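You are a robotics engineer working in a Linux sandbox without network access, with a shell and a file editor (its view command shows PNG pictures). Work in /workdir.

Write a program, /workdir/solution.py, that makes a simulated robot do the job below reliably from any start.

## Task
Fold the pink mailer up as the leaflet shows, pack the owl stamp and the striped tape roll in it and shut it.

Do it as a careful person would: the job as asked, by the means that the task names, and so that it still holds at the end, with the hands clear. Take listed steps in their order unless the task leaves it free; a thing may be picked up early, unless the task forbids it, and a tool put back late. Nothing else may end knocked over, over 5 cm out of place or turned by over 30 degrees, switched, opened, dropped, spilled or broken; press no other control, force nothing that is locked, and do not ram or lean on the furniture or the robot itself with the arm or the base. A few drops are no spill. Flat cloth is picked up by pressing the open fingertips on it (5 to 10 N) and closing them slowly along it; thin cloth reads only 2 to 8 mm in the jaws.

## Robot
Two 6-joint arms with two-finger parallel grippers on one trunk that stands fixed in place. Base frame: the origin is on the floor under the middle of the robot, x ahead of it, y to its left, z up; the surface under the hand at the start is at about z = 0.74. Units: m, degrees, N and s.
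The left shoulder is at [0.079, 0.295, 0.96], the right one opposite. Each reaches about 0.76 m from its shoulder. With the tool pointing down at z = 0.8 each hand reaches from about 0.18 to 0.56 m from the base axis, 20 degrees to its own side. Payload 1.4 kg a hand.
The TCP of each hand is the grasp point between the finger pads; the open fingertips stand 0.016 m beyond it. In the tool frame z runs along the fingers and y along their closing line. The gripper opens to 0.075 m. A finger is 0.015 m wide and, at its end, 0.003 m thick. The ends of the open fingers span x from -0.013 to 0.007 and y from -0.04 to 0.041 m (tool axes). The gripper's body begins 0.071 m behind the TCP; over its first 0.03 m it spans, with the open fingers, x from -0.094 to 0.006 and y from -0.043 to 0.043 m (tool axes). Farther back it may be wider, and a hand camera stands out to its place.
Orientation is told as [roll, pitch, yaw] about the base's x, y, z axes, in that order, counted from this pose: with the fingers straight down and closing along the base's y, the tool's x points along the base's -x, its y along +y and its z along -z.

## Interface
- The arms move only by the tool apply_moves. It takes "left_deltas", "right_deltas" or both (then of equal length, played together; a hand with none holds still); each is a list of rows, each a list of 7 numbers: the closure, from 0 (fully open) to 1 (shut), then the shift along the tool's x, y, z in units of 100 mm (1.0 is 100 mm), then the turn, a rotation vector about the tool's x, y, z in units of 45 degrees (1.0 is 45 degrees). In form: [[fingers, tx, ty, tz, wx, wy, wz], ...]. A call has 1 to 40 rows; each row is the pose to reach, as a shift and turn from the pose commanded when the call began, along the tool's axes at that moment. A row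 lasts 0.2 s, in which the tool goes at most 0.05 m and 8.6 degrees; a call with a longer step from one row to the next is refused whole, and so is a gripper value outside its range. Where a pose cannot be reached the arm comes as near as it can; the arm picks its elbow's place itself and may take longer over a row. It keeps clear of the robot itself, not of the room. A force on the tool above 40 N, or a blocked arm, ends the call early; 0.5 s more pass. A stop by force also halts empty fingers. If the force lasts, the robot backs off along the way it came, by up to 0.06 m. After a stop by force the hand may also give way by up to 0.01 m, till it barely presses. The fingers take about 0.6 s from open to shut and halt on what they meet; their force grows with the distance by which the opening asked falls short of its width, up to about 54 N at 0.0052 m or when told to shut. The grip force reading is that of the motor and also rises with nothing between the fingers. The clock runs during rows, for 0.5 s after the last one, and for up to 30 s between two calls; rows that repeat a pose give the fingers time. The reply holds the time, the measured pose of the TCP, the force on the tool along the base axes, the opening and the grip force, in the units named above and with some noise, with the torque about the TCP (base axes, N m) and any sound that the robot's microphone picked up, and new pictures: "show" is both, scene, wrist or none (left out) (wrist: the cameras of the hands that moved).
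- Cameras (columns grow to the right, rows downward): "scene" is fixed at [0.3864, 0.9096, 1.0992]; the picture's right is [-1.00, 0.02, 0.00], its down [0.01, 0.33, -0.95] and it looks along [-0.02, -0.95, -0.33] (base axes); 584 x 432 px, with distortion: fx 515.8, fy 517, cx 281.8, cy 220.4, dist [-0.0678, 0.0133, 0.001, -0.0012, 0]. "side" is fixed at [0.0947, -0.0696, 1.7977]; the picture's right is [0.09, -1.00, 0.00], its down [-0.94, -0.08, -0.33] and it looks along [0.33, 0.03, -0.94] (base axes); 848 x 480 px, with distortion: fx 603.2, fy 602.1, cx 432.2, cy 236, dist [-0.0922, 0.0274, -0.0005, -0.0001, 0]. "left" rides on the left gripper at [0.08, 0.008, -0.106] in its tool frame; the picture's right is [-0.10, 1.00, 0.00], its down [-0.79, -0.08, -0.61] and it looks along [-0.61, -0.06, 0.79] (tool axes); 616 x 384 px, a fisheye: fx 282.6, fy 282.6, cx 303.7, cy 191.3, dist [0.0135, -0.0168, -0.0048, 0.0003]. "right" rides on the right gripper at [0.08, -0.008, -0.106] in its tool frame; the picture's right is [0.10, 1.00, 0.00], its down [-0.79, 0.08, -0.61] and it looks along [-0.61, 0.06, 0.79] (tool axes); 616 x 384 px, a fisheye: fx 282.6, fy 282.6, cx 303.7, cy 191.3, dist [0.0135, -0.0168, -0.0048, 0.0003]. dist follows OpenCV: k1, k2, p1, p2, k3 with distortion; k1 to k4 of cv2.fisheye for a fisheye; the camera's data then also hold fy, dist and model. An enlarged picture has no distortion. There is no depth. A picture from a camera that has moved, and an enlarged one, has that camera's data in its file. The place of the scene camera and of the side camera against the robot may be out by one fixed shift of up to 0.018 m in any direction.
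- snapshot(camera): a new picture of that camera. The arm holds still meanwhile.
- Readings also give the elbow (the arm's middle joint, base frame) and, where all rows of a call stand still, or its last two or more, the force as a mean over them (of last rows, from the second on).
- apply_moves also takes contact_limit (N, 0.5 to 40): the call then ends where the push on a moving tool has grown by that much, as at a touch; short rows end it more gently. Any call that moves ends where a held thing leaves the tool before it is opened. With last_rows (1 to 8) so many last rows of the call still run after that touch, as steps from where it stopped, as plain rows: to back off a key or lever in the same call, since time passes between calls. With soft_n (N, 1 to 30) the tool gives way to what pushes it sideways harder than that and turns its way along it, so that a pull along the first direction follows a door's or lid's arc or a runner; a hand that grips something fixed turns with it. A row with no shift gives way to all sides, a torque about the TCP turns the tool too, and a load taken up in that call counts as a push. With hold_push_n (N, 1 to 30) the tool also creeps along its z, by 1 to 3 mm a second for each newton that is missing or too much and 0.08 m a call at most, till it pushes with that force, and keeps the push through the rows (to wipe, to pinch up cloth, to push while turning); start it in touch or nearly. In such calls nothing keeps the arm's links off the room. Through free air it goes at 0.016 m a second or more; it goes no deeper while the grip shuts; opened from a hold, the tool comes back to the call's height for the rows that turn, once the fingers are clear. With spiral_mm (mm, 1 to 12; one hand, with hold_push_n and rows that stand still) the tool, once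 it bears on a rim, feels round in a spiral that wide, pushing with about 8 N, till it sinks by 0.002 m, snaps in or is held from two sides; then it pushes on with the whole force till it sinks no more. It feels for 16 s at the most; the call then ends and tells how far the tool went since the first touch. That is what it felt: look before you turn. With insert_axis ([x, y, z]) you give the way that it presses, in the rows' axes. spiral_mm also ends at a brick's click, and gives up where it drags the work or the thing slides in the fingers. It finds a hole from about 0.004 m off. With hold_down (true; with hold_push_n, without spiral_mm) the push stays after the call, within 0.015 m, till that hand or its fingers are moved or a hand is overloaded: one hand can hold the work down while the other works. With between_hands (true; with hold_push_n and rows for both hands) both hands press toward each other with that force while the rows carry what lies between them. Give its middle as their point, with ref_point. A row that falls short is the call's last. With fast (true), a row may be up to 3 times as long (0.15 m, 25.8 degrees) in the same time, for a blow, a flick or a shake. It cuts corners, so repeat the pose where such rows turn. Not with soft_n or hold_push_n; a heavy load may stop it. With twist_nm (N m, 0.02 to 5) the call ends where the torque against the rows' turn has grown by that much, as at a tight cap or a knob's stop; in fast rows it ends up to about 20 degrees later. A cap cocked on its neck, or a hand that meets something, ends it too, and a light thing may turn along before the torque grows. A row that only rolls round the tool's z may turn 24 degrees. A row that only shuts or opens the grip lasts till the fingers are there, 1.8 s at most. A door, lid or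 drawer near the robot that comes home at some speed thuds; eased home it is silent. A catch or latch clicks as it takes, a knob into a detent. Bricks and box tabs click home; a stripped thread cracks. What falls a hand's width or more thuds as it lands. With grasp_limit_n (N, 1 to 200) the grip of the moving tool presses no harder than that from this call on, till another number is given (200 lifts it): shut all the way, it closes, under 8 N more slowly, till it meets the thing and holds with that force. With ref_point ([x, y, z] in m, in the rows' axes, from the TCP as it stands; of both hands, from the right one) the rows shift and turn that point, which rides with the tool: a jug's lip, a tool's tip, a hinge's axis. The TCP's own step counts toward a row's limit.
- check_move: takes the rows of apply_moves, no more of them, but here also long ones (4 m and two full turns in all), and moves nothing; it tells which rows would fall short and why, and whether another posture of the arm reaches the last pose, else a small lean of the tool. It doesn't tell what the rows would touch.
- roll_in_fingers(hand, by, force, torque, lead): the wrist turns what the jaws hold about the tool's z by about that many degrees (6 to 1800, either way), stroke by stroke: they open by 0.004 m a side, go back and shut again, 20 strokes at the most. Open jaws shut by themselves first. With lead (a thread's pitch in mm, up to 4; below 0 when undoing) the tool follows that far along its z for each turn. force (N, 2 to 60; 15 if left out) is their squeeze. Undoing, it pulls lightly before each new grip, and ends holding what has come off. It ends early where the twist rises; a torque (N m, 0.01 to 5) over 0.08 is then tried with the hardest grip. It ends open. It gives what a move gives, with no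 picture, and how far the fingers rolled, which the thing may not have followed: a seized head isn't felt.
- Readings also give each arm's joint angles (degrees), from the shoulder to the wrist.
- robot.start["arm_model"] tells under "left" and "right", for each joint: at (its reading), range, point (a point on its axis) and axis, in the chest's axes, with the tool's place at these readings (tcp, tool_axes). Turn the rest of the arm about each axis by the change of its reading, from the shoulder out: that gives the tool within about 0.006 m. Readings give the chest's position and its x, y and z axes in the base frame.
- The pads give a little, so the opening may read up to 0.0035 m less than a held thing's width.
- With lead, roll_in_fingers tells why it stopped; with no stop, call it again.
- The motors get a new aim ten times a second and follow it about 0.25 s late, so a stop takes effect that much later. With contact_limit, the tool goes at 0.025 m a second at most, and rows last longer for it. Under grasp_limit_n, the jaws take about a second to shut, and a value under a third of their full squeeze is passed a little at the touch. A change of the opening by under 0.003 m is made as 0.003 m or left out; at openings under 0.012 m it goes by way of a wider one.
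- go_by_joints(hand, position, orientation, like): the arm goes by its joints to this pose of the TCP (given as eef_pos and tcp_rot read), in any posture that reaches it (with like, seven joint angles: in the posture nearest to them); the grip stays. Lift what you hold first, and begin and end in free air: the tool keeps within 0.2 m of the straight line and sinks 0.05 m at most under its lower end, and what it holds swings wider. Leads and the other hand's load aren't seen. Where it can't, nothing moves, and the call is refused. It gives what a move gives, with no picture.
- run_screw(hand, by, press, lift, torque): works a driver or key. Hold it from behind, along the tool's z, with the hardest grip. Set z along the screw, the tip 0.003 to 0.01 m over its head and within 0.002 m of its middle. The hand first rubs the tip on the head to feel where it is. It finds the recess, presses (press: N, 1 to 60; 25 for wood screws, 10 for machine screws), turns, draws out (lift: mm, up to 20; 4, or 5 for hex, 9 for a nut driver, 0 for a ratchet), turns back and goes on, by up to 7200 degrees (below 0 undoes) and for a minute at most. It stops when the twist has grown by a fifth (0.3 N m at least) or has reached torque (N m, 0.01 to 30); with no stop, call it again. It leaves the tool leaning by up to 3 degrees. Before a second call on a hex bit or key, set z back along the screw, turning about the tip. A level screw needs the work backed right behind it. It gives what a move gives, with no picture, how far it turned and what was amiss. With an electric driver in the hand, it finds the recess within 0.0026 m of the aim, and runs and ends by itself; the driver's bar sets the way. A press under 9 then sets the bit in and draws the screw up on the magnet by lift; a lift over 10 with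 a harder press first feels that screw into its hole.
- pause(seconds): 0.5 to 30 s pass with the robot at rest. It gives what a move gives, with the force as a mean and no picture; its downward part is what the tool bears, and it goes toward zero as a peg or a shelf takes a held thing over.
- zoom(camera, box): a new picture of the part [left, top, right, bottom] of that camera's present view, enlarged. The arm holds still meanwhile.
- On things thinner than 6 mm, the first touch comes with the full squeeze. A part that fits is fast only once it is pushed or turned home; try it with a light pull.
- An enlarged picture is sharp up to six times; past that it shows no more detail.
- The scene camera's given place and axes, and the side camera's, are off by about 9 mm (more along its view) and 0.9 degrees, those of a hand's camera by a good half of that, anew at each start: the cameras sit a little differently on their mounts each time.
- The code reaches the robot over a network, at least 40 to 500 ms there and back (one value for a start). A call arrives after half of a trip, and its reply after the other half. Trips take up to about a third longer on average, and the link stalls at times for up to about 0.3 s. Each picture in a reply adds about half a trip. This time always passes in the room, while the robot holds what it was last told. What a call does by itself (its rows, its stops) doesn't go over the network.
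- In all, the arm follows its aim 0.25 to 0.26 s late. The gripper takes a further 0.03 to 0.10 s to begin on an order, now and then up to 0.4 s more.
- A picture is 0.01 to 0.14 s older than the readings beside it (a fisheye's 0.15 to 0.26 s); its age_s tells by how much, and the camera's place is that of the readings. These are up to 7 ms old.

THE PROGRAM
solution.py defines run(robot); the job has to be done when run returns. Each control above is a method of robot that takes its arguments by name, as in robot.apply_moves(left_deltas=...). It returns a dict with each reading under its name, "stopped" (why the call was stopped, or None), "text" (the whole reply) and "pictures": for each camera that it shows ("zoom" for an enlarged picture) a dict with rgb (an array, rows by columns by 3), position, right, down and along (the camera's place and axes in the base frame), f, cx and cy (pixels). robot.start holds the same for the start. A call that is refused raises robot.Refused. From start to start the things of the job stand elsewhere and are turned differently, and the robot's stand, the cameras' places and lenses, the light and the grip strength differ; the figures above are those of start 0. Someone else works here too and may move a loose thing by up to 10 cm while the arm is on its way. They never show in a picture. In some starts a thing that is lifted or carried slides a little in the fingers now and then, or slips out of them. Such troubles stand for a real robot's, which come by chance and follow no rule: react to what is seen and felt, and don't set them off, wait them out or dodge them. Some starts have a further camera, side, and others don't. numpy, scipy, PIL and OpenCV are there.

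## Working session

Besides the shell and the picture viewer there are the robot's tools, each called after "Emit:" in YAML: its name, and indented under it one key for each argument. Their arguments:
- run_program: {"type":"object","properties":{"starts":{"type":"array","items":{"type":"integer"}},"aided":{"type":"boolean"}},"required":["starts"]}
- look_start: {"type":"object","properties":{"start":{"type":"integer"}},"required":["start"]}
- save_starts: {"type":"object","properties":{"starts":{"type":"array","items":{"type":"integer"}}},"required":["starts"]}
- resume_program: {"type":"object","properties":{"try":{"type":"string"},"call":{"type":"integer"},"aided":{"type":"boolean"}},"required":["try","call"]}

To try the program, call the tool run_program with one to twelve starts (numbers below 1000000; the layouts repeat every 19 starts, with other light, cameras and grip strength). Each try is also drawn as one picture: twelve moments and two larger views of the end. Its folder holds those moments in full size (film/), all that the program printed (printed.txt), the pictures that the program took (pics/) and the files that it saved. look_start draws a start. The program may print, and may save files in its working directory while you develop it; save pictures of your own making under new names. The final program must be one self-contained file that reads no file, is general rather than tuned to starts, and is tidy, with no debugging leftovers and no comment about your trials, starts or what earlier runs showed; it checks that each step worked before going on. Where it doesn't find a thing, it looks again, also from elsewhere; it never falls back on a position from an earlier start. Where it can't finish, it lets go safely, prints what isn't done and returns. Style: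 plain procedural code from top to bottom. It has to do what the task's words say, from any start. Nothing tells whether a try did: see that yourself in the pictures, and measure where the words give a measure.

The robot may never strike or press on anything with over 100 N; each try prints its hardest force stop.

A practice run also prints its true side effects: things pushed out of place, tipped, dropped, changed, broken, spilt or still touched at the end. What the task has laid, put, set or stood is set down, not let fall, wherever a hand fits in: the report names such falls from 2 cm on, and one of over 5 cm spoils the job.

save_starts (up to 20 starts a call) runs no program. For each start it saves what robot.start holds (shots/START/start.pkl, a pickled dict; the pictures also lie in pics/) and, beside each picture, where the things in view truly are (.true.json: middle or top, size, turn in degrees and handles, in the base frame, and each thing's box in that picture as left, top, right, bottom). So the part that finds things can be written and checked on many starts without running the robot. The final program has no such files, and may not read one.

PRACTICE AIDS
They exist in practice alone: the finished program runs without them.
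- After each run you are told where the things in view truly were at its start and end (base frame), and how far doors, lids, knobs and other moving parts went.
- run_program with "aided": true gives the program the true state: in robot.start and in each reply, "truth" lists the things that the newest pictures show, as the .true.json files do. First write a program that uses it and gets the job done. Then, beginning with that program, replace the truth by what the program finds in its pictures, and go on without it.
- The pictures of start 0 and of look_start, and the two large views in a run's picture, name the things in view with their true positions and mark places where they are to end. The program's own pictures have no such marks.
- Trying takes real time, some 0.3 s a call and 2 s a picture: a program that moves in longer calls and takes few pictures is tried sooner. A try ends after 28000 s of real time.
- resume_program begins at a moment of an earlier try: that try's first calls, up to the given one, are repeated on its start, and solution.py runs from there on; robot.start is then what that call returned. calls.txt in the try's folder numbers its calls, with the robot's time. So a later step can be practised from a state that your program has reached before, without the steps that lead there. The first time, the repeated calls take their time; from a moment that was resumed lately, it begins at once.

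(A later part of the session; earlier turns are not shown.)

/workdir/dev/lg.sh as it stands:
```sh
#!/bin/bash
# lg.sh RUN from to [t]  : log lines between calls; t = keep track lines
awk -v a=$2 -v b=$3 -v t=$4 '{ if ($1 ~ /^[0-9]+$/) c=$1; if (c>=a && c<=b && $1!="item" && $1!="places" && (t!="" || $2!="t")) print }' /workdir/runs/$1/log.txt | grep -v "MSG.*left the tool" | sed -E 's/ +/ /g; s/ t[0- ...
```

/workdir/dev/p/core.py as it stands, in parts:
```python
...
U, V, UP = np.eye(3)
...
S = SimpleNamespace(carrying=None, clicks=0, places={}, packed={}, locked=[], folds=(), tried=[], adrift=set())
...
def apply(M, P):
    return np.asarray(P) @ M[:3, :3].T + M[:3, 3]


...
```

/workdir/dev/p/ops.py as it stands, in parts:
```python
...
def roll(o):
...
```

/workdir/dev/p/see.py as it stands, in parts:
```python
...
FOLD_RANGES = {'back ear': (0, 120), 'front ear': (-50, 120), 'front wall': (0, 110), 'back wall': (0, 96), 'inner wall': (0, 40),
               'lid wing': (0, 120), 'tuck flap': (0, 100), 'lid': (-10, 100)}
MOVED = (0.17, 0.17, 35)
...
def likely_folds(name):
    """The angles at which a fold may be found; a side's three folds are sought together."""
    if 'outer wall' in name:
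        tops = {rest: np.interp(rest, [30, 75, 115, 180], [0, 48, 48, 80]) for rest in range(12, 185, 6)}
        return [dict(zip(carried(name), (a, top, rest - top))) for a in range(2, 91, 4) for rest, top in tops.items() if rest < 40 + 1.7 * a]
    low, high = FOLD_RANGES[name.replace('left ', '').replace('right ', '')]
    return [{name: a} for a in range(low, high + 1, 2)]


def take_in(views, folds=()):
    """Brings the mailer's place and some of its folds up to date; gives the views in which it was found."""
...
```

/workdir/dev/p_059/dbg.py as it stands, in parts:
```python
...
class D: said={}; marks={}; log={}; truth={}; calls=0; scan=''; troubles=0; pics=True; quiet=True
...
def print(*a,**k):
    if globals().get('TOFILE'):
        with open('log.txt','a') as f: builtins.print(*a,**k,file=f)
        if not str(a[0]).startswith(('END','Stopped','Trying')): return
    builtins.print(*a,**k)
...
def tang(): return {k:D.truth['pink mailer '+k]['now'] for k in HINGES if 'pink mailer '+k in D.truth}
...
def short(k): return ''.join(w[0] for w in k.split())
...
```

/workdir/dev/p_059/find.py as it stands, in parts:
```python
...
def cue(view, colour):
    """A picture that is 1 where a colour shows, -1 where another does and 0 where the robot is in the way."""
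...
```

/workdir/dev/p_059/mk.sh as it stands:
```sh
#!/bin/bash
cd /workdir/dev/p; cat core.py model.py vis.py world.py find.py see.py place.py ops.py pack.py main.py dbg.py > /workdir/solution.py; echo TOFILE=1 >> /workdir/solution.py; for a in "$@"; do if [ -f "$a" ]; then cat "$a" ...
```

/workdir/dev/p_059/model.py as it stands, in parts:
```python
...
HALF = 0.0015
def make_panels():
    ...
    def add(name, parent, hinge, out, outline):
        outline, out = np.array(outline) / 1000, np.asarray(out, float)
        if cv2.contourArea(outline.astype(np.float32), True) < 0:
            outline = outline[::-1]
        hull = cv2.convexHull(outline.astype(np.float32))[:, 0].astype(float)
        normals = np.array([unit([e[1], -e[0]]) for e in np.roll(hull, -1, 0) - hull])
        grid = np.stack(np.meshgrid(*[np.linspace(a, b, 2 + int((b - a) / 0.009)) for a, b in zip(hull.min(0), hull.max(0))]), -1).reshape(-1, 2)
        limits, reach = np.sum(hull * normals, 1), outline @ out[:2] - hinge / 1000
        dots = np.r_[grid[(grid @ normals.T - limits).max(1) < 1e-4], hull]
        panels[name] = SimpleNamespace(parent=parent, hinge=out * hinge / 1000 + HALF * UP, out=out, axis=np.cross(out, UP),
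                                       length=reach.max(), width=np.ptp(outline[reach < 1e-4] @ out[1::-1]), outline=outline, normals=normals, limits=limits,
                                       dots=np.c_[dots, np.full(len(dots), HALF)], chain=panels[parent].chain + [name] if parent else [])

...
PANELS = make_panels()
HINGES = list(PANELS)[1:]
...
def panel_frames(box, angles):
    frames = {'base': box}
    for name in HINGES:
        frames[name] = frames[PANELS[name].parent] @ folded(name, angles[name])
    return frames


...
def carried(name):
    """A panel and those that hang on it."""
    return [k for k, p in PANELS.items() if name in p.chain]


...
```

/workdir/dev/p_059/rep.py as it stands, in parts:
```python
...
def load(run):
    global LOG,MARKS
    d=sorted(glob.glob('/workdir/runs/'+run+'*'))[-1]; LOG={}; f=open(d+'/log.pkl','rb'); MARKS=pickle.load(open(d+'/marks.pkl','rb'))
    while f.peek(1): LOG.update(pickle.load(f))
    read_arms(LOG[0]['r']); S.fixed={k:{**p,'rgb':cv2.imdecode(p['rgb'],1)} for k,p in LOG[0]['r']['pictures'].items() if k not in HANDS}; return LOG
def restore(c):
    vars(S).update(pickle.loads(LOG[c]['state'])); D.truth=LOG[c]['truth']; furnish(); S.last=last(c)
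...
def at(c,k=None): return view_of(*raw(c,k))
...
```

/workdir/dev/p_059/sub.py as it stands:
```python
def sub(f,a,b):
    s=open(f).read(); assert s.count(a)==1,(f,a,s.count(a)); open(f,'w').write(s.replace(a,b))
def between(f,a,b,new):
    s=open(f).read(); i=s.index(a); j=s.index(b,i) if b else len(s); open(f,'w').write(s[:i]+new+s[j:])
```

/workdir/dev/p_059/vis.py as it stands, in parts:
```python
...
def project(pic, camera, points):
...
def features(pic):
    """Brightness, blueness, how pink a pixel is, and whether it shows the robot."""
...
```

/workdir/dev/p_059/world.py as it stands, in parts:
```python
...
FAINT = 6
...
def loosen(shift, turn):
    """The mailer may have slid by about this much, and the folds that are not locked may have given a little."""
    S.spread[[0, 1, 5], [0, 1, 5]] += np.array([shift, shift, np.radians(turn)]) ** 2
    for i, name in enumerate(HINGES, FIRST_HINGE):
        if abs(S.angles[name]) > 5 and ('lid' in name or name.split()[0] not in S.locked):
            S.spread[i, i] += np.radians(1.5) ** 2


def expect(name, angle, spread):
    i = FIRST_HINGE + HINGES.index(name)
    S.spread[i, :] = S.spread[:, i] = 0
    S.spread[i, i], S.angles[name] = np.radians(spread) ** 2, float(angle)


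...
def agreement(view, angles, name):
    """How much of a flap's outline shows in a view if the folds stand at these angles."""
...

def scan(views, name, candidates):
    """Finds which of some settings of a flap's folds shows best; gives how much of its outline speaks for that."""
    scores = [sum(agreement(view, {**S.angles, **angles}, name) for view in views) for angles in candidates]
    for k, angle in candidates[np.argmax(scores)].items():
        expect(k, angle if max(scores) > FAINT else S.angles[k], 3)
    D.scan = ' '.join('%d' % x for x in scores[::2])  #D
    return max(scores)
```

```bash
cd /workdir/dev; for s in 64 68 71; do echo == $s; a=$(grep "MARK fold the lid wings" ../runs/059_start$s/log.txt | tail -1 | cut -d' ' -f1); W=190 ./lg.sh 059_start$s $((a+1)) 2000 | sed -E 's/(liw|rwt|riw|lwt|fw|llw|rlw):[0-9]+\/[0-9.]+ //g' | cut -c1-160 | head -32; done; cat p/vis.py | sed -n 60,148p
```

```text
== 64
691 see r?0.52/0.52 e[-7 5 0] box 389,130,-88,0
693 see sc0.91/0.92 l0.93/0.93 e[-7 5 0] box 389,130,-88,0
697 turned r[41.7 50.5 157.7] F[-0.7 1.8 -5] o2.2 g53 box 388,130,-87,2 l=6.8 tf=54.6
Trying again to fold the tuck flap: the right hand is held up
698 TROUBLE box 388,130,-87,0
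704 see l?0.34/0.89 r0.94/0.82 sc?0.90/0.72 e[-5 1 -0] l:7/6.6 tf:66/24.9 [101 39] box 363,112,-98,0 l=6.6 tf=24.9
 go left room 20/20 cost 3 [13 34 86 72 59 95] close_ways 0.015 1 -30 0.045
706 see l?0.32/0.34 e[-5 1 -0] tf:66/24.9 box 363,112,-98,0
708 see sc0.71/0.72 r0.83/0.83 e[-5 2 -0] tf:66/24.9 box 363,112,-98,0
Trying again to shut the lid: the left hand is held up
717 TROUBLE box 344,114,-99,10
724 see l0.98/0.94 r0.79/0.86 sc0.91/0.80 e[-5 3 0] l:1/-1.3 tf:98/31.8 [190 65] box 344,113,-98,0 l=-1.3 tf=31.8
 go right room 34/34 cost 3 [44 50 51 62 62 -31] close_ways 0.015 1 30 0.045
727 see r?0.24/0.05 e[-5 3 0] tf:98/37.2 box 344,113,-98,0 l=3.3 tf=37.2
729 see sc?0.81/0.79 l0.91/0.96 e[-5 3 0] tf:98/37.2 box 344,113,-98,0
751 pressed r[16.2 -5.6 68.4] F[-1.1 -0.5 -11.3] o57.6 g6 box 336,114,-98,0 l=82.9 tf=96.1
755 see r?0.32/0.22 sc0.67/0.85 l0.95/0.97 e[-5 3 -0] l:77/76.5 tf:90/100.5 [278] box 337,115,-98,0 l=76.5 tf=100.5
755 == MARK shut the lid cpu130 box 337,115,-98,0 fw=89.4 bw=91.1 l=76.5 tf=100.5 lfe=89.4 lbe=89.4 low=89.6 lwt=89.5 liw=89.6 llw=92.2 rfe=89.4 rbe=89.5 row=89
 go left room 63/63 cost 0 [44 14 126 31 96 -55] close_ways -0.015 -1 0 0.045
758 see l0.91/0.91 e[-5 3 -0] tf:90/100.5 box 337,115,-98,0
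778 pressed l[-13.5 -7.5 61] F[-0.1 -1 -7.2] o52.8 g0 box 339,115,-98,0 l=91.4 tf=88.2
782 see l0.96/0.98 sc0.85/0.86 r0.88/0.93 e[-6 3 -0] l:86/91.4 [297] box 339,115,-98,0
782 == MARK shut the lid cpu132 box 339,115,-98,0 fw=89.2 bw=91.2 l=91.4 tf=88.2 lfe=89.4 lbe=89.5 low=89.6 lwt=89.5 liw=89.9 llw=92.2 rfe=89.4 rbe=89.5 row=89.
END cpu132 ['shut the lid'] troubles 2
783 MARK end box 339,115,-98,0 fw=89.2 bw=91.2 l=91.4 tf=88.2 lfe=89.4 lbe=89.5 low=89.6 lwt=89.5 liw=89.9 llw=92.2 rfe=89.4 rbe=89.5 row=89.6 rwt=91 riw=88.4 r
== 68
707 see r1.00/0.98 e[-2 -4 -1] box 384,136,-87,0
713 turned r[42.2 48.6 157.3] F[0.8 -0 -3.6] o2.1 g53 box 384,136,-87,3 l=5.5 tf=55.9
Trying again to fold the tuck flap: the right hand is held up
714 TROUBLE box 385,137,-88,2
721 see l0.97/0.98 r0.98/0.99 sc0.85/0.89 si0.99/0.94 e[-4 -6 -1] l:1/2.2 tf:23/25.9 [224 97] box 379,134,-91,0 l=2.2 tf=25.9
 go left room 44/44 cost 4 [39 10 106 43 106 -55] bend_ways 0 -1 0 60
723 see l0.92/0.93 e[-4 -6 -1] box 379,134,-91,0
727 turned l[2.4 40.8 160.6] F[-0.4 1.7 -4.8] o2.1 g53 box 378,134,-91,0 bw=90.5 l=6.8 tf=55.7
735 waited l[-0.4 -0.3 133.8] F[-0.2 0.5 -4] o40.5 g1 box 382,135,-91,0 l=39.8
740 see l0.89/0.68 sc0.83/0.79 si0.90/0.89 r0.89/0.83 e[-3 -5 -1] l:21/22 tf:87/27.5 [248 104] box 377,136,-92,0 l=22
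740 == MARK fold the tuck flap cpu104 box 377,136,-92,0 fw=89.7 bw=91.2 l=22 tf=27.5 lfe=89.4 lbe=89.4 low=89.6 lwt=85.2 liw=94.1 llw=94.5 rfe=89.4 rbe=89.5 row
 go left room 35/35 cost 3 [7 30 98 64 59 94] close_ways 0 1 -30 0.045
743 see l?0.47/0.34 e[1 -4 -2] l:21/25.7 tf:87/26.4 box 373,135,-91,0 bw=90.7 l=25.7 tf=26.4
746 see sc0.62/0.78 si?0.91/0.64 r0.86/0.87 e[-3 -6 -1] tf:87/26.4 box 373,135,-91,0
768 pressed l[-0.4 -4.4 66.5] F[0.5 -1.1 -10] o55.4 g0 box 397,133,-92,0 tf=21.8
773 see l?0.21/0.23 sc?0.74/0.80 si?0.65/0.68 r0.82/0.86 e[-2 -6 -1] l:89/58.3 tf:85/23.6 [242] box 397,132,-92,0 l=58.3 tf=23.6
773 == MARK shut the lid cpu107 box 397,132,-92,0 fw=89.9 bw=91.2 l=58.3 tf=23.6 lfe=89.4 lbe=89.4 low=89.6 lwt=84.9 liw=94.4 llw=94.4 rfe=89.4 rbe=89.5 row=89.
END cpu107 ['shut the lid'] troubles 1
774 MARK end box 398,135,-94,0 fw=89.9 bw=91.2 l=51.2 tf=23.8 lfe=89.4 lbe=89.4 low=89.6 lwt=84.9 liw=94.4 llw=94.4 rfe=89.4 rbe=89.5 row=89.6 rwt=91 riw=88.4 r
== 71
720 see r0.89/0.89 e[-5 -2 0] box 387,133,-88,0
724 turned r[41.9 44.4 160.4] F[-1 2.9 -4.9] o2.0 g57 box 388,131,-87,1 l=6.5 tf=53.6
732 waited r[40.5 2.3 131.6] F[-1.8 2.4 -4.8] o40.7 g1 box 392,134,-88,0
737 see r?0.19/0.84 sc0.71/0.87 si1.00/0.96 l0.94/0.96 e[-4 -2 0] l:24/21.9 tf:27/24.3 [195 104] box 380,126,-92,0 l=21.9
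737 == MARK fold the tuck flap cpu113 box 380,126,-92,0 fw=89.6 bw=91.2 l=21.9 tf=24.3 lfe=89.5 lbe=89.4 low=89.6 lwt=81.7 liw=97.6 llw=92.9 rfe=89.4 rbe=89.5 r
 tray [522 -170 59] [0.64 0.99 0.73 0.75] None
 move [0.376 0.124 -91.969] -> [0.474 0.099 -105.876] room 13 cost 6/6 n226 from None
 go left room 53/53 cost 14 [1 23 138 17 60 89] carry_ways front wall -0.04 -1 -30
744 see l?0.30/0.27 e[-4 -2 0] box 380,126,-92,0
747 see sc0.85/0.86 si0.78/0.77 r0.93/0.93 e[-4 -2 0] box 380,126,-92,0
754 carried l[-20.3 65.2 60.2] F[3.3 2.2 -6.3] o2.3 g58 box 488,101,-105,2 bw=90.5 l=21.3 lwt=87.5 liw=91.8
760 see l0.80/0.88 sc0.81/0.81 si0.88/0.88 r0.95/0.92 e[-6 -2 0] l:24/20.7 tf:28/24.1 box 492,100,-109,0 l=20.7
 go right room 23/23 cost 8 [57 48 69 15 121 -43] bend_ways -0.04 1 -30 60
763 see r0.72/0.72 e[-6 -2 0] l:24/17.5 tf:28/22.2 box 492,100,-109,0 l=17.5 tf=22.2
767 turned r[-33.6 21.2 138.9] F[0.7 0.8 -2.3] o2.0 g57 box 521,84,-109,0 l=39.3 tf=41.4
Trying again to fold the tuck flap: the right hand is held up
768 TROUBLE box 522,83,-110,1
775 see l0.96/0.95 r0.98/0.93 sc0.87/0.85 si?1.00/0.94 e[-6 -2 0] l:22/22.1 tf:23/24 [263 80] box 522,83,-110,0 l=22.1 tf=24
 go right room 22/22 cost 8 [51 40 79 13 115 -43] bend_ways 0 1 -30 60
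777 see r1.00/1.00 e[-6 -2 0] box 522,83,-110,0
781 turned r[6.8 17.6 136.5] F[1.2 -0.2 -1.9] o2.0 g57 box 552,67,-110,0 bw=90.5 l=40.4 tf=40.7
Trying again to fold the tuck flap: the right hand is held up
782 TROUBLE box 553,66,-110,3
789 see l0.96/0.95 r0.99/0.89 sc0.84/0.85 si?1.00/0.95 e[-7 -1 -0] l:22/22.7 tf:22/24 [241 82] box 553,66,-109,0 l=22.7 tf=24
 go right room 24/24 cost 6 [48 45 68 31 123 -40] bend_ways 0.04 1 -15 60
791 see r0.91/0.91 e[-7 -1 -0] box 553,66,-109,0
795 turned r[46.6 15.6 136.8] F[1.1 -0.9 -1.3] o2.2 g57 box 581,51,-109,0 l=41.7 tf=40.3
Trying again to fold the tuck flap: the right hand is held up
796 TROUBLE box 580,52,-108,3
803 see l0.97/0.93 r0.97/0.91 sc0.80/0.83 si?1.00/0.96 e[-7 -1 -1] l:22/23 tf:22/24.1 [222 77] box 581,51,-108,0 l=23 tf=24.1
 go right room 31/31 cost 6 [47 58 44 40 122 -42] bend_ways 0 1 -15 60
805 see r0.85/0.85 e[-7 -1 -1] box 581,51,-108,0
def visible_edges(view, box, angles, panels=None):
    frames, eye = panel_frames(box, angles), view.camera[:3, 3]
    M = np.array(list(frames.values()))[EDGE_PANEL]
    P, along, normal = np.einsum('nij,nj->ni', M[:, :3, :3], EDGE_POINTS) + M[:, :3, 3], np.einsum('nij,nj->ni', M[:, :3, :3], EDGE_ALONG), M[:, :3, 2]
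    sight = (eye - P) / np.linalg.norm(eye - P, axis=1)[:, None]
    facing = np.sum(sight * normal, 1)
    P += normal * np.sign(facing)[:, None] * HALF
    fold = np.array([0, *[angles[k] for k in HINGES]])[EDGE_CREASE]
    at = project(view.pic, view.camera, P)
    keep = (np.abs(facing) > 0.12) & ((EDGE_CREASE == 0) | (fold > 50) & (facing < 0)) & (sight @ view.camera[:3, 2] < -0.3)
    keep &= ((at > 3) & (at < np.array(view.pic['rgb'].shape[1::-1]) - 4)).all(1)
    i = np.flatnonzero(keep if panels is None else keep & panels[EDGE_PANEL])
    i = i[~covered(frames, eye, P[i], EDGE_PANEL[i]) & ~behind_arms(view, P[i])]
    P, out = P[i], np.cross(along[i], normal[i])
    at, n, slopes = edge_normals(view.pic, view.camera, P, along[i])
    n *= np.sign(np.einsum('ni,nij,nj->n', n, slopes, out))[:, None]
    return SimpleNamespace(points=P, at=at, normal=n, slopes=slopes, panel=EDGE_PANEL[i], crease=EDGE_CREASE[i] > 0, frames=frames,
                           free=~covered(frames, eye, P + out * 0.006, EDGE_PANEL[i], 10, 0.001))


def features(pic):
    """Brightness, blueness, how pink a pixel is, and whether it shows the robot."""
    plain = 'dist' in pic
    im = cv2.GaussianBlur(pic['rgb'].astype(np.float32), (0, 0), 0.7 if plain else 1.2)
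    logs = np.log(im + 6)
    red, blue = logs[..., 0] - logs[..., 1], logs[..., 2] - logs[..., 1]
    pink = ramp(blue, -0.2, -0.08) * np.maximum(ramp(red, 0.1, 0.16), ramp(im[..., 0], 235, 247)) * ramp(red, 0.85, 0.7) * ramp(im[..., 0], 60, 85)
    dark = ((im[..., 0] < 110) & (red < 0.24) & (blue > -0.17)).astype(np.uint8)
    dark = cv2.dilate(cv2.morphologyEx(dark, cv2.MORPH_OPEN, np.ones((5, 5) if plain else (9, 9), np.uint8)), np.ones((7, 7), np.uint8))
    return np.dstack([logs.mean(2), blue, pink, dark]).astype(np.float32)


def ramp(x, low, high):
    return np.clip((x - low) / (high - low), 0, 1)


def match_edges(view, e, reach, outline_only=False):
    """Offset along each edge's normal to the likeliest border of a pink face, and its weight."""
    s, along = np.arange(-reach - 4, reach + 4.01, 0.5), np.c_[-e.normal[:, 1], e.normal[:, 0]]
    strips = sum(sample(view.features, (e.at + k * along)[:, None] + s[:, None] * e.normal[:, None]) for k in (-1.2, 0, 1.2)) / 3

    def at(k):
        return strips[:, 8 + k:strips.shape[1] - 8 + k]

    change, s = at(2) - at(-2), s[8:-8]
    step = np.hypot(change[..., 0], 1.5 * change[..., 1])
    peak = np.pad((step[:, 1:-1] >= step[:, :-2]) & (step[:, 1:-1] > step[:, 2:]), ((0, 0), (1, 1)))
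    score = peak * ramp(step, 0.04, 0.16) * np.minimum(at(-4), at(-7))[..., 2] * (np.maximum(at(0), at(4))[..., 3] < 0.3)
    score = score * np.where(e.free[:, None], 1 - 0.8 * np.maximum(at(5), at(8))[..., 2], 0. if outline_only else 1.)
    score *= np.exp(-0.5 * (s / (0.7 * reach)) ** 2)
    k, row = np.clip(score.argmax(1), 1, len(s) - 2), np.arange(len(score))
    a, b, c = step[row, k - 1], step[row, k], step[row, k + 1]
    return s[k] + 0.5 * np.clip(0.5 * (a - c) / np.minimum(a - 2 * b + c, -1e-6), -1, 1), score[row, k] * (score[row, k] > 0.12)


FINGER_OUTLINE = np.array([(6.5, 19.57, -40), (6.5, 13.33, -25), (6.5, 7.83, -12), (6.5, 6.34, -5), (6.5, 5.53, 0), (6.5, 4.06, 8), (6.5, 3.01, 14),
                           (6.5, 2.55, 16), (6.5, 0, 16), (-4.56, 0, 16), (-11.84, 0, 8), (-18.36, 0, 0), (-24.85, 0, -10), (-31.31, 0, -20)]) / 1000


def find_mount(h, reply):
    """Where a hand's camera sits on its tool, from the outline of the open fingers, and how much of it fits."""
    pic = reply['pictures'][h]
    given = np.linalg.inv(reading(h, reply)) @ given_pose(pic)
    P, along = [], []
    for s in (-1, 1):
        outline = (FINGER_OUTLINE + HALF_OPEN * V) * [1, s, 1]
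        for a, b, n in zip(outline, outline[1:], [5, 5, 4, 3, 4, 4, 1, 2, 3, 3, 3, 3, 3]):
            P += [a + (b - a) * t for t in (np.arange(n) + 0.5) / n]
            along += [(a - b) * s] * n
    P, red = np.array(P), cv2.GaussianBlur(pic['rgb'][..., 0].astype(np.float32), (0, 0), 0.7)
    prior, x, mount = np.diag(np.repeat([0.004, 0.006], 3) ** -2), np.zeros(6), given
    for reach in (20, 14, 10, 6, 4, 3, 3):
        at, normal, slopes = edge_normals(pic, mount, P, np.array(along))
        s = np.arange(-reach - 1, reach + 1.01, 0.25)
        strips = sample(red, at[:, None] + s[:, None] * normal[:, None], cv2.INTER_CUBIC)
        step = (strips[:, 8:] - strips[:, :-8]) * (strips[:, :-8] < 140)
        offset, found = s[4:-4][step.argmax(1)], step.max(1) > 25
        g = np.einsum('ni,nij->nj', normal, slopes)
        J, dx = -np.c_[g, np.cross(P - mount[:3, 3], g)], np.zeros(6)
        for i in range(6):
            w = found / (1 + ((offset - J @ dx) / max(0.6, reach / 4 * (3 - i))) ** 2)
            dx = np.linalg.solve(J.T @ (J * w[:, None]) + prior, J.T @ (w * offset) - prior @ x)
        x += dx
        mount = nudged(given, x)
    return mount, np.mean(found & (np.abs(offset - J @ dx) < 0.7))


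def nudged(M, x):
    return T(M[:3, 3] + x[:3], rotv(x[3:6]) @ M[:3, :3])
```

```bash
cd /workdir/dev/p; sed -n 1,59p vis.py; cat find.py
```

```text
# ---------------------------------------------------------------- pictures

def given_pose(pic):
    return T(pic['position'], Rot.from_matrix(np.c_[pic['right'], pic['down'], pic['along']]).as_matrix())


def project(pic, camera, points):
    X = (np.atleast_2d(points) - camera[:3, 3]) @ camera[:3, :3]
    if pic.get('model') == 'fisheye':
        r = np.hypot(X[:, 0], X[:, 1])
        angle = np.arctan2(r, X[:, 2])
        x, y = X[:, :2].T * angle * np.polyval([*pic['dist'][::-1], 1], angle ** 2) / np.maximum(r, 1e-9)
    else:
        x, y = X[:, :2].T / np.maximum(X[:, 2], 1e-3)
        if 'dist' in pic:
            (k1, k2, p1, p2, k3), (x, y) = pic['dist'], np.clip([x, y], -1.5, 1.5)
            r2 = x * x + y * y
            s = np.polyval([k3, k2, k1, 1], r2)
            x, y = x * s + 2 * p1 * x * y + p2 * (r2 + 2 * x * x), y * s + p1 * (r2 + 2 * y * y) + 2 * p2 * x * y
    return np.c_[pic['cx'] + pic['f'] * x, pic['cy'] + pic.get('fy', pic['f']) * y]


def edge_normals(pic, camera, points, along):
    """Pixels of edge points, the edges' normals there, and how the pixels move with the points."""
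    at = project(pic, camera, points)
    slopes = np.stack([(project(pic, camera, points + 1e-5 * e) - at) / 1e-5 for e in np.eye(3)], 2)
    t = np.einsum('nij,nj->ni', slopes, along)
    return at, np.c_[t[:, 1], -t[:, 0]] / (np.linalg.norm(t, axis=1)[:, None] + 1e-9), slopes


def sample(image, xy, how=cv2.INTER_LINEAR):
    xy = xy.astype(np.float32)
    return cv2.remap(image, xy[..., 0], xy[..., 1], how, borderMode=cv2.BORDER_REPLICATE)


def covered(frames, eye, points, own, reach=0.995, grow=0.002):
    """Which sight lines from the eye pass through a panel other than their own."""
    hit = np.zeros(len(points), bool)
    for i, (name, p) in enumerate(PANELS.items()):
        M = frames[name]
        e, X = (eye - M[:3, 3]) @ M[:3, :3], (points - M[:3, 3]) @ M[:3, :3]
        t = (HALF - e[2]) / (X[:, 2] - e[2] + 1e-12)
        Q = e[:2] + t[:, None] * (X[:, :2] - e[:2])
        hit |= ((Q @ p.normals.T - p.limits).max(1) < grow) & (t > 0) & (t < reach) & (own != i)
    return hit


def behind_arms(view, points):
    """Which points the arms hide from a camera."""
    eye = view.camera[:3, 3]
    sight = points - eye
    far = np.linalg.norm(sight, axis=1)[:, None]
    B, r = view.arms - eye, np.tile(BALL_RADII, 2)
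    ahead = sight / far @ B.T
    return ((np.sum(B * B, 1) - ahead ** 2 < r * r) & (ahead > r + 0.06) & (ahead < far)).any(1)




# ---------------------------------------------------------------- finding things

def cue(view, colour):
    """A picture that is 1 where a colour shows, -1 where another does and 0 where the robot is in the way."""
    pic = view.pic
    logs = np.log(cv2.GaussianBlur(pic['rgb'].astype(np.float32), (0, 0), 0.8) + 6)
    tones = logs - logs[..., 1:2] * [1, 0, 1]
    wood = tones[(tones[..., 0] - tones[..., 2] > 0.4) & (tones[..., 0] + tones[..., 2] < 0.24) & (tones[..., 1] > 4.2)]
    red, light, blue = np.moveaxis(tones - np.median(np.r_[wood[::7], np.tile([0.31, 4.9, -0.32], (100, 1))], 0), 2, 0)
    ink = ramp(cv2.morphologyEx(light, cv2.MORPH_BLACKHAT, np.ones((45, 45))), 0.45, 0.8) * ramp(np.abs(red), 0.45, 0.35)
    timber = ramp(blue, 0.2, 0.08) * ramp(red, 0.35, 0.25) * ramp(light, -1.2, -0.8)
    glare = ramp(pic['rgb'][..., 0].astype(np.float32), 240, 250) * ramp(pic['rgb'][..., 1].astype(np.float32), 235, 225)
    share = {'pink': ramp(blue, 0.2, 0.3) * np.maximum(ramp(red, -0.14, -0.06), glare) * ramp(red, 0.56, 0.44) * ramp(light, -1.4, -1.1),
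             'white': ramp(blue, 0.08, 0.18) * ramp(red, -0.04, -0.12) * ramp(red, -0.5, -0.4) * ramp(light, -0.8, -0.5),
             'teal': ramp(red, -0.34, -0.5) * ramp(light, -1.4, -1.1),
             'wood': timber,
             'wood against ink': (1 - ink) * (1 + timber) / 2}[colour]
    _, blobs = cv2.connectedComponents(view.features[..., 3].astype(np.uint8))
    hidden = (np.isin(blobs, np.r_[blobs[0], blobs[-1], blobs[:, 0], blobs[:, -1]]) & (blobs > 0)).astype(np.uint8)
    ahead = (view.arms - view.camera[:3, 3]) @ view.camera[:3, 2]
    for at, radius, far in zip(project(pic, view.camera, view.arms), np.tile(BALL_RADII, 2), ahead):
        if far > radius + 0.1:
            cv2.circle(hidden, tuple(int(x) for x in at), int(pic['f'] * (radius + 0.008) / far), 1, -1)
    hidden[[0, -1]] = hidden[:, [0, -1]] = 1
    return ((2 * share - 1) * (1 - hidden)).astype(np.float32)


def flat_pose(x, y, yaw):
    return T([x, y, TABLE], rot(UP, yaw))


def flat_place(M):
    return np.array([*M[:2, 3], (np.degrees(np.arctan2(M[1, 0], M[0, 0])) + 270) % 360 - 270])


def laid_out(dots, places):
    """Where a thing's dots are at each of some places (x, y, yaw) on the table."""
    c, s = cs(places[:, 2:])
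    return np.stack([places[:, :1] + c * dots[:, 0] - s * dots[:, 1], places[:, 1:2] + s * dots[:, 0] + c * dots[:, 1], TABLE + dots[:, 2] + 0 * c], -1)


def shown(view, image, points):
    return sample(image, project(view.pic, view.camera, points.reshape(-1, 3)).reshape(len(points), -1, 2))


def shape_scores(views, cues, shape, places):
    """For each view and place, how well the shape's inner dots show its colour and its outer dots don't."""
    points = laid_out(np.r_[shape.inside, shape.outside], places)
    weights = np.r_[[1 / len(shape.inside)] * len(shape.inside), [-1 / max(1, len(shape.outside))] * len(shape.outside)]
    return np.array([shown(view, image, points) @ weights for view, image in zip(views, cues)]) / np.abs(weights).sum()


def locate(views, shape, middle, span, count=1500):
    """The place (x, y, yaw) within a span where a shape shows best, and its score in each view."""
    dice, cues = np.random.default_rng(0), [cue(view, shape.colour) for view in views]
    places, spread = np.r_[[middle], middle + span * dice.uniform(-1, 1, (count, 3))], np.array(span) / count ** (1 / 3)
    for keep in (100, 40, 20, 12, 8, 5, 4, 3, 1):
        scores = shape_scores(views, cues, shape, places)
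        top = np.argsort(-scores.sum(0), kind='stable')[:keep]
        found = places[top[0]], scores[:, top[0]]
        places = np.r_[places[top], np.repeat(places[top], 400 // keep, 0) + spread * dice.normal(size=(400 // keep * keep, 3))]
        spread = spread * 0.7
    return found


def grid(xs, ys, zs):
    return np.array(list(product(xs, ys, zs)), float)


def border(half_x, half_y, z, count=9):
    t = np.linspace(-1, 1, count)
    return np.r_[grid(t * half_x, (-half_y, half_y), [z]), grid((-half_x, half_x), t * half_y, [z])]


def ring(radius, z):
    return np.c_[radius * np.array(cs(np.arange(0, 360, 15))).T, np.full(24, z)]


def make_shapes():
    """For each thing its colour, dots that show it, dots that do not, and points on its body."""
    face = grid(np.linspace(-0.018, 0.018, 13), np.linspace(-0.0225, 0.0225, 16), [0.023])
    owl = (np.hypot(face[:, 0], np.minimum(face[:, 1] + 0.006, 0)) < 0.0105) & (face[:, 1] < 0.0145)
    eyes = np.abs(face[:, 1] - 0.008) < 0.004
    easel = T([0, 0, 0], rot(V, -LEAFLET[2]))
    page = [apply(easel, np.concatenate([border(LEAFLET[0] / 2 + m, LEAFLET[1] / 2 + m, 0) for m in margins]) + LEAFLET[0] / 2 * U)
            for margins in ((-0.005, -0.015, -0.05), (0.008, 0.03))]
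    shapes = {'owl stamp': ('wood against ink', face[~owl], face[owl & ~eyes], np.r_[border(0.021, 0.025, 0.004), border(0.021, 0.025, 0.022)]),
              'tape roll': ('teal', np.r_[ring(0.0175, 0.022), ring(0.0225, 0.022)], np.r_[ring(0.013, 0.022), ring(0.007, 0.022)],
                            np.r_[ring(0.024, 0.004), ring(0.024, 0.022)]),
              'tray': ('white', np.r_[border(0.055, 0.085, 0.007), border(0.042, 0.075, 0.004)], np.r_[border(0.068, 0.098, 0.002), border(0.08, 0.11, 0)],
                       np.r_[border(0.06, 0.09, 0.002, 25), border(0.06, 0.09, 0.008, 25)]),
              'leaflet': ('white', *page, apply(easel, grid(np.linspace(0, LEAFLET[0], 25), np.linspace(-0.5, 0.5, 40) * LEAFLET[1], [0])))}
    return {k: SimpleNamespace(colour=colour, inside=inside, outside=outside, body=body) for k, (colour, inside, outside, body) in shapes.items()}


def mailer_shape(without=()):
    """The mailer as it is folded now; what lies flat is ringed by bare table."""
    frames, inside, outside = panel_frames(np.eye(4), S.angles), [], []
    for name in PANELS:
        if name not in without:
            inside.append(apply(frames[name], PANELS[name].dots[::17]))
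    M = np.array(list(frames.values()))[EDGE_PANEL]
    rim = np.cross(EDGE_ALONG, UP)
    for by, dots in ((-0.004, inside), (0.008, outside)):
        P = np.einsum('nij,nj->ni', M[:, :3, :3], EDGE_POINTS + by * rim) + M[:, :3, 3]
        keep = (EDGE_CREASE == 0) & ~np.isin(EDGE_PANEL, [list(PANELS).index(k) for k in without])
        if by > 0:
            keep &= (P[:, 2] < 0.004) & ~covered(frames, np.array([0, 0, 5.]), P - 0.004 * UP, -1, 1)
        dots.append(P[keep][::6])
    return SimpleNamespace(colour='pink', inside=np.concatenate(inside), outside=outside[0] if len(outside[0]) > 20 else outside[0][:0])


LEAFLET = (0.3, 0.42, 60)
SHAPES = make_shapes()


def table_edge(views):
    """How far ahead the table begins: the nearest strip from which on the views show wood or card."""
    xs, ys = np.arange(S.box[0, 3], 0.1, -0.005), np.linspace(-0.25, 0.4, 60)
    strips = grid(xs, ys, [TABLE]).reshape(len(xs), -1, 3)
    votes = np.concatenate([shown(view, np.maximum(cue(view, 'wood'), cue(view, 'pink')), strips) for view in views], 1)
    bare = (votes > 0.5).sum(1) <= (votes < -0.5).sum(1)
    return xs[np.argmax(np.r_[bare[1:], True])]
```

```bash
cd /workdir/dev/p; cat > /tmp/t4.py <<'EOF'
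import re,glob,collections
bad=collections.Counter(); n=collections.Counter()
for f in sorted(glob.glob('/workdir/runs/05[89]_*/log.txt')):
    for l in open(f):
        if ' see ' in l and re.search(r'\] .*\[[\d ]+\] t\d',l):
            for k,a,b in re.findall(r'(\w+):(-?\d+)/(-?[\d.]+)',l):
                n[k]+=1
                if abs(float(a)-float(b))>8 and k not in ('lwt','rwt'):
                    bad[k]+=1
                    if '059' in f: print(f[14:25],l.split()[0],k,a,b,re.search(r'\[[\d ]+\] t\d',l)[0][:-3],end=' | ')
print(); print({k:(bad[k],n[k]) for k in n})
EOF
python3 /tmp/t4.py
```

```text
059_start57 525 liw 69 84.6 [359 253] | 059_start57 534 liw 69 84.6 [207] | 059_start58 490 rbe 80 88.6 [246 112] | 059_start58 522 rbe 81 90 [241 126] | 059_start58 522 row 50 59 [241 126] | 059_start58 574 riw 84 100.5 [82] | 059_start60 355 rfe 76 93.1 [22] | 059_start60 572 rbe 78 90.3 [417 140] | 059_start60 572 riw 28 55.7 [417 140] | 059_start60 607 rbe 79 90.2 [420 158] | 059_start60 607 riw 27 63.2 [420 158] | 059_start60 645 rbe 80 90.4 [436 141] | 059_start60 645 row 48 56.7 [436 141] | 059_start60 645 riw 28 62.4 [436 141] | 059_start60 679 rbe 82 90.4 [444 152] | 059_start60 679 riw 29 63.4 [444 152] | 059_start61 444 liw 79 93.7 [318 228] | 059_start61 475 liw 77 93.7 [302] | 059_start61 573 liw 100 91.7 [115] | 059_start61 603 liw 76 84.5 [461 288] | 059_start61 613 liw 75 84.5 [280] | 059_start61 636 liw 76 84.9 [461 279] | 059_start61 645 lbe 78 89.4 [199] | 059_start61 645 liw 76 87.1 [199] | 059_start63 304 rfe -22 -13.5 [201 52 3] | 059_start63 492 liw 70 87.9 [271 239] | 059_start63 492 rfe 95 110.6 [271 239] | 059_start63 522 liw 69 88 [212] | 059_start63 552 liw 69 92.1 [111] | 059_start63 642 liw 98 85.4 [360 240] | 059_start63 651 liw 98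 85.4 [182] | 059_start64 704 tf 66 24.9 [101 39] | 059_start64 724 tf 98 31.8 [190 65] | 059_start64 755 tf 90 100.5 [278] | 059_start68 740 tf 87 27.5 [248 104] | 059_start68 773 l 89 58.3 [242] | 059_start68 773 tf 85 23.6 [242] | 059_start69 425 liw 69 21.7 [229 94] | 059_start69 433 liw 69 21.7 [248] | 059_start69 458 liw 70 22.6 [269 106] | 059_start69 468 liw 69 22.6 [223] | 059_start69 535 low 89 74.4 [44] | 059_start69 535 liw 79 13.5 [44] | 059_start73 249 rbe 108 99.7 [245 65] | 059_start74 562 lbe 78 88.4 [314 117] | 059_start74 596 lbe 77 86.2 [325 125] | 059_start74 640 liw 99 -2.3 [125] | 059_start74 650 liw 30 11.3 [365 146] | 
{'lbe': (5, 160), 'rbe': (9, 87), 'liw': (47, 124), 'riw': (14, 61), 'fw': (7, 161), 'bw': (2, 161), 'lfe': (10, 85), 'rfe': (5, 69), 'low': (5, 67), 'lwt': (0, 89), 'row': (2, 31), 'rwt': (0, 47), 'l': (1, 13), 'rlw': (0, 5), 'llw': (0, 6), 'tf': (5, 11)}
```

```bash
cd /workdir/dev/p; export OMP_NUM_THREADS=1 OPENBLAS_NUM_THREADS=1; cat > /tmp/e4.py <<'EOF'
from sub import *
sub('model.py',"""dots=np.c_[dots, np.full(len(dots), HALF)], chain=""","""rim=np.c_[rim, np.full(len(rim), HALF)], dots=np.c_[dots, np.full(len(dots), HALF)],
                                       chain=""")
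sub('model.py',"""        panels[name] = SimpleNamespace(""","""        rim = np.linspace(outline, np.roll(outline, -1, 0), 3, endpoint=False, axis=1).reshape(-1, 2)
        panels[name] = SimpleNamespace(""")
between('world.py','def scan(',None,'''def silhouette(view, angles, names):
    """The pixels of a view that some panels cover."""
    frames, mask = panel_frames(S.box, angles), np.zeros(view.features.shape[:2], np.uint8)
    for name in names:
        cv2.fillPoly(mask, [project(view.pic, view.camera, apply(frames[name], PANELS[name].rim)).clip(-5000, 5000).round().astype(np.int32)], 1)
    return mask


def scan(views, name, candidates):
    """Finds which of some settings of a flap's folds shows best, by its outline and by the pink that it adds to the mailer's."""
    settings, edges, area = [{**S.angles, **angles} for angles in candidates], 0, 0
    for view in views:
        square_cm = (view.pic['f'] * 0.01 / np.linalg.norm(view.camera[:3, 3] - S.box[:3, 3] - 0.05 * UP)) ** 2
        pink = cue(view, 'pink') * (1 - silhouette(view, S.angles, set(PANELS) - set(carried(name)))) / square_cm
        edges = edges + np.array([agreement(view, angles, name) for angles in settings])
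        area = area + np.array([cv2.mean(pink * silhouette(view, angles, carried(name)))[0] * pink.size for angles in settings])
    D.edges, D.area = edges, area  #D
    top = np.argmax(edges + area)
    for k, angle in candidates[top].items():
        expect(k, angle if edges[top] > FAINT else S.angles[k], 3)
    return edges[top]
''')
sub('see.py',"""    low, high = FOLD""","""    if name == 'lid':
        return [{name: a, 'tuck flap': b} for a in range(-9, 96, 4) for b in range(0, 115, 8) if a < 70 or b < 30 or 80 < b < 70 + 2.5 * (100 - a)]
    low, high = FOLD""")
sub('see.py',", 'lid': (-10, 100)}","}")
EOF
PYTHONPATH=. python3 /tmp/e4.py
cat > ev1.py <<'EOF'
# evaluates scans on logged views: ev1.py RUN...
exec(open('/workdir/dev/p/rep.py').read())
SH={short(k):k for k in HINGES if 'lid wing' not in k}; SH.update(llw='left lid wing',rlw='right lid wing')
for run in sys.argv[1:]:
    load(run); d=glob.glob('/workdir/runs/'+run+'*')[-1]; seen=0
    for l in open(d+'/log.txt'):
        m=re.match(r'(\d+) see (.*?) e\[.*\] (.*)\[([\d ]+)\] t\d',l)
        if not m: continue
        c,n=int(m[1]),len(m[2].split()); restore(c-n+1)
        ks=[SH[k] for k,a,b in re.findall(r'(\w+):(-?\d+)/(-?[\d.]+)',m[3])]
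        folds=[k for k in ks if k in S.folds or k in ('lid',)]; folds=[k for k in folds if k!='tuck flap']
        if not any('outer' in k or k=='lid' for k in folds):
            seen+=1
            if seen%4: continue
        views=[at(i) for i in range(c-n+1,c+1)]; ta=tang()
        S.angles.update(ta)
        for k in folds:
            for j in carried(k): expect(j,ta.get(j,S.angles[j]),3)
        loosen(0.02,5); _t=told; told=lambda *a:0
        found=take_in(views)
        for k in folds if found else []:
            keep=dict(S.angles); cand=likely_folds(k); scan(found,k,cand); S.angles=keep
            def err(w): 
                a=cand[np.argmax(D.edges+w*D.area)]; e=np.cumsum([a[j]-ta.get(j,0) for j in a]); return round(float(max(abs(e[0]),abs(e[-1]))))
            print(run[-2:],c,short(k),[round(ta.get(j,0)) for j in cand[0]],'err',*[err(w) for w in (0,0.5,1,2,4,1000)],flush=True)
EOF
(timeout 560 python3 ev1.py 059_start64 059_start68 059_start69 059_start57 > /tmp/ev_a.txt 2>&1 &  timeout 560 python3 ev1.py 059_start71 059_start60 059_start74 059_start73 > /tmp/ev_b.txt 2>&1; wait); cat /tmp/ev_a.txt /tmp/ev_b.txt | awk '{m=0; for(i=NF-5;i<=NF;i++) if($i>m) m=$i; if (m>6||NF<8) print; else n++} END{print n,"fine"}'
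```

```text
64 371 lfe [92] err 0 0 0 0 0 94
64 704 l [7, 25] err 144 0 0 0 0 0
64 724 l [-1, 32] err 144 80 0 0 0 0
64 755 l [76, 100] err 14 14 14 14 14 2
68 721 l [2, 26] err 147 1 1 1 1 1
68 740 l [22, 28] err 126 62 62 62 62 86
68 773 l [58, 24] err 7 7 7 7 7 19
69 383 lfe [92] err 0 0 0 0 0 94
69 425 low [49, 39, 22] err 1 1 1 1 1 7
69 433 low [49, 39, 22] err 1 1 1 1 1 7
69 535 low [74, 7, 14] err 119 119 119 119 99 3
57 356 lfe [92] err 0 0 0 0 0 94
57 439 low [90, 92, 88] err 23 23 23 23 23 23
57 495 low [90, 88, 91] err 23 23 23 23 23 23
57 525 low [90, 95, 85] err 53 53 53 53 53 53
57 564 low [90, 90, 90] err 23 23 23 23 23 23
57 594 low [90, 95, 85] err 23 23 23 23 23 23
57 631 low [90, 88, 91] err 23 23 23 23 23 23
57 661 low [90, 95, 85] err 29 29 29 29 29 29
57 700 low [90, 91, 88] err 29 29 29 29 29 29
71 267 lbe [88] err 6 6 6 6 6 8
71 737 l [22, 24] err 33 1 1 1 1 1
71 775 l [22, 24] err 129 129 85 85 89 89
71 789 l [23, 24] err 128 128 128 88 88 88
71 803 l [23, 24] err 128 128 128 88 88 92
71 817 l [24, 24] err 127 127 127 127 87 91
60 645 row [57, 5, 62] err 11 11 11 11 7 7
60 747 row [81, 1, 13] err 97 97 97 97 97 79
73 249 rbe [100] err 10 10 10 10 10 2
64 fine
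```

```bash
cd /workdir/dev/p; export OMP_NUM_THREADS=1 OPENBLAS_NUM_THREADS=1; cat > /tmp/t5.py <<'EOF'
exec(open('/workdir/dev/p/rep.py').read()); load('059_start71'); c,n=775,4
restore(c-n+1); views=[at(i) for i in range(c-n+1,c+1)]; ta=tang(); S.angles.update(ta); loosen(0.02,5); told=lambda *a:0
found=take_in(views); keep=dict(S.angles); cand=likely_folds('lid'); scan(found,'lid',cand); S.angles=keep
print({short(k):round(a) for k,a in keep.items()})
for i in np.argsort(-(D.edges+D.area))[:6]: print(cand[i],D.edges[i].round(),D.area[i].round())
i=np.argmin([abs(a['lid']-22)+abs(a['tuck flap']-24) for a in cand]); print(cand[i],D.edges[i],D.area[i])
ims=[]
for v in found:
    im=v.pic['rgb'][:,:,::-1].copy(); cu=cue(v,'pink'); im2=np.dstack([(cu*127+128).astype(np.uint8)]*3)
    for x in (im,im2):
      for a,col in ((keep,(0,255,0)),({**keep,**cand[np.argmax(D.edges+D.area)]},(255,0,0))):
        cv2.drawContours(x,cv2.findContours(silhouette(v,a,carried('lid')),cv2.RETR_LIST,cv2.CHAIN_APPROX_NONE)[0],-1,col,1)
    ims.append(np.hstack([cv2.resize(im,(560,350)),cv2.resize(im2,(560,350))]))
cv2.imwrite('/workdir/m.png',np.vstack(ims))
EOF
python3 /tmp/t5.py
```

```text
{'fw': 93, 'bw': 91, 'l': 21, 'tf': 24, 'lfe': 89, 'lbe': 90, 'low': 90, 'lwt': 87, 'liw': 92, 'llw': 96, 'rfe': 89, 'rbe': 89, 'row': 90, 'rwt': 89, 'riw': 90, 'rlw': 92}
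{'lid': 19, 'tuck flap': 112} 256.0 115.0
{'lid': 19, 'tuck flap': 104} 242.0 112.0
{'lid': 23, 'tuck flap': 112} 223.0 129.0
{'lid': 19, 'tuck flap': 56} 243.0 101.0
{'lid': 23, 'tuck flap': 16} 247.0 96.0
{'lid': 19, 'tuck flap': 96} 231.0 107.0
{'lid': 23, 'tuck flap': 24} 213.79285034146307 107.79483315946356
```

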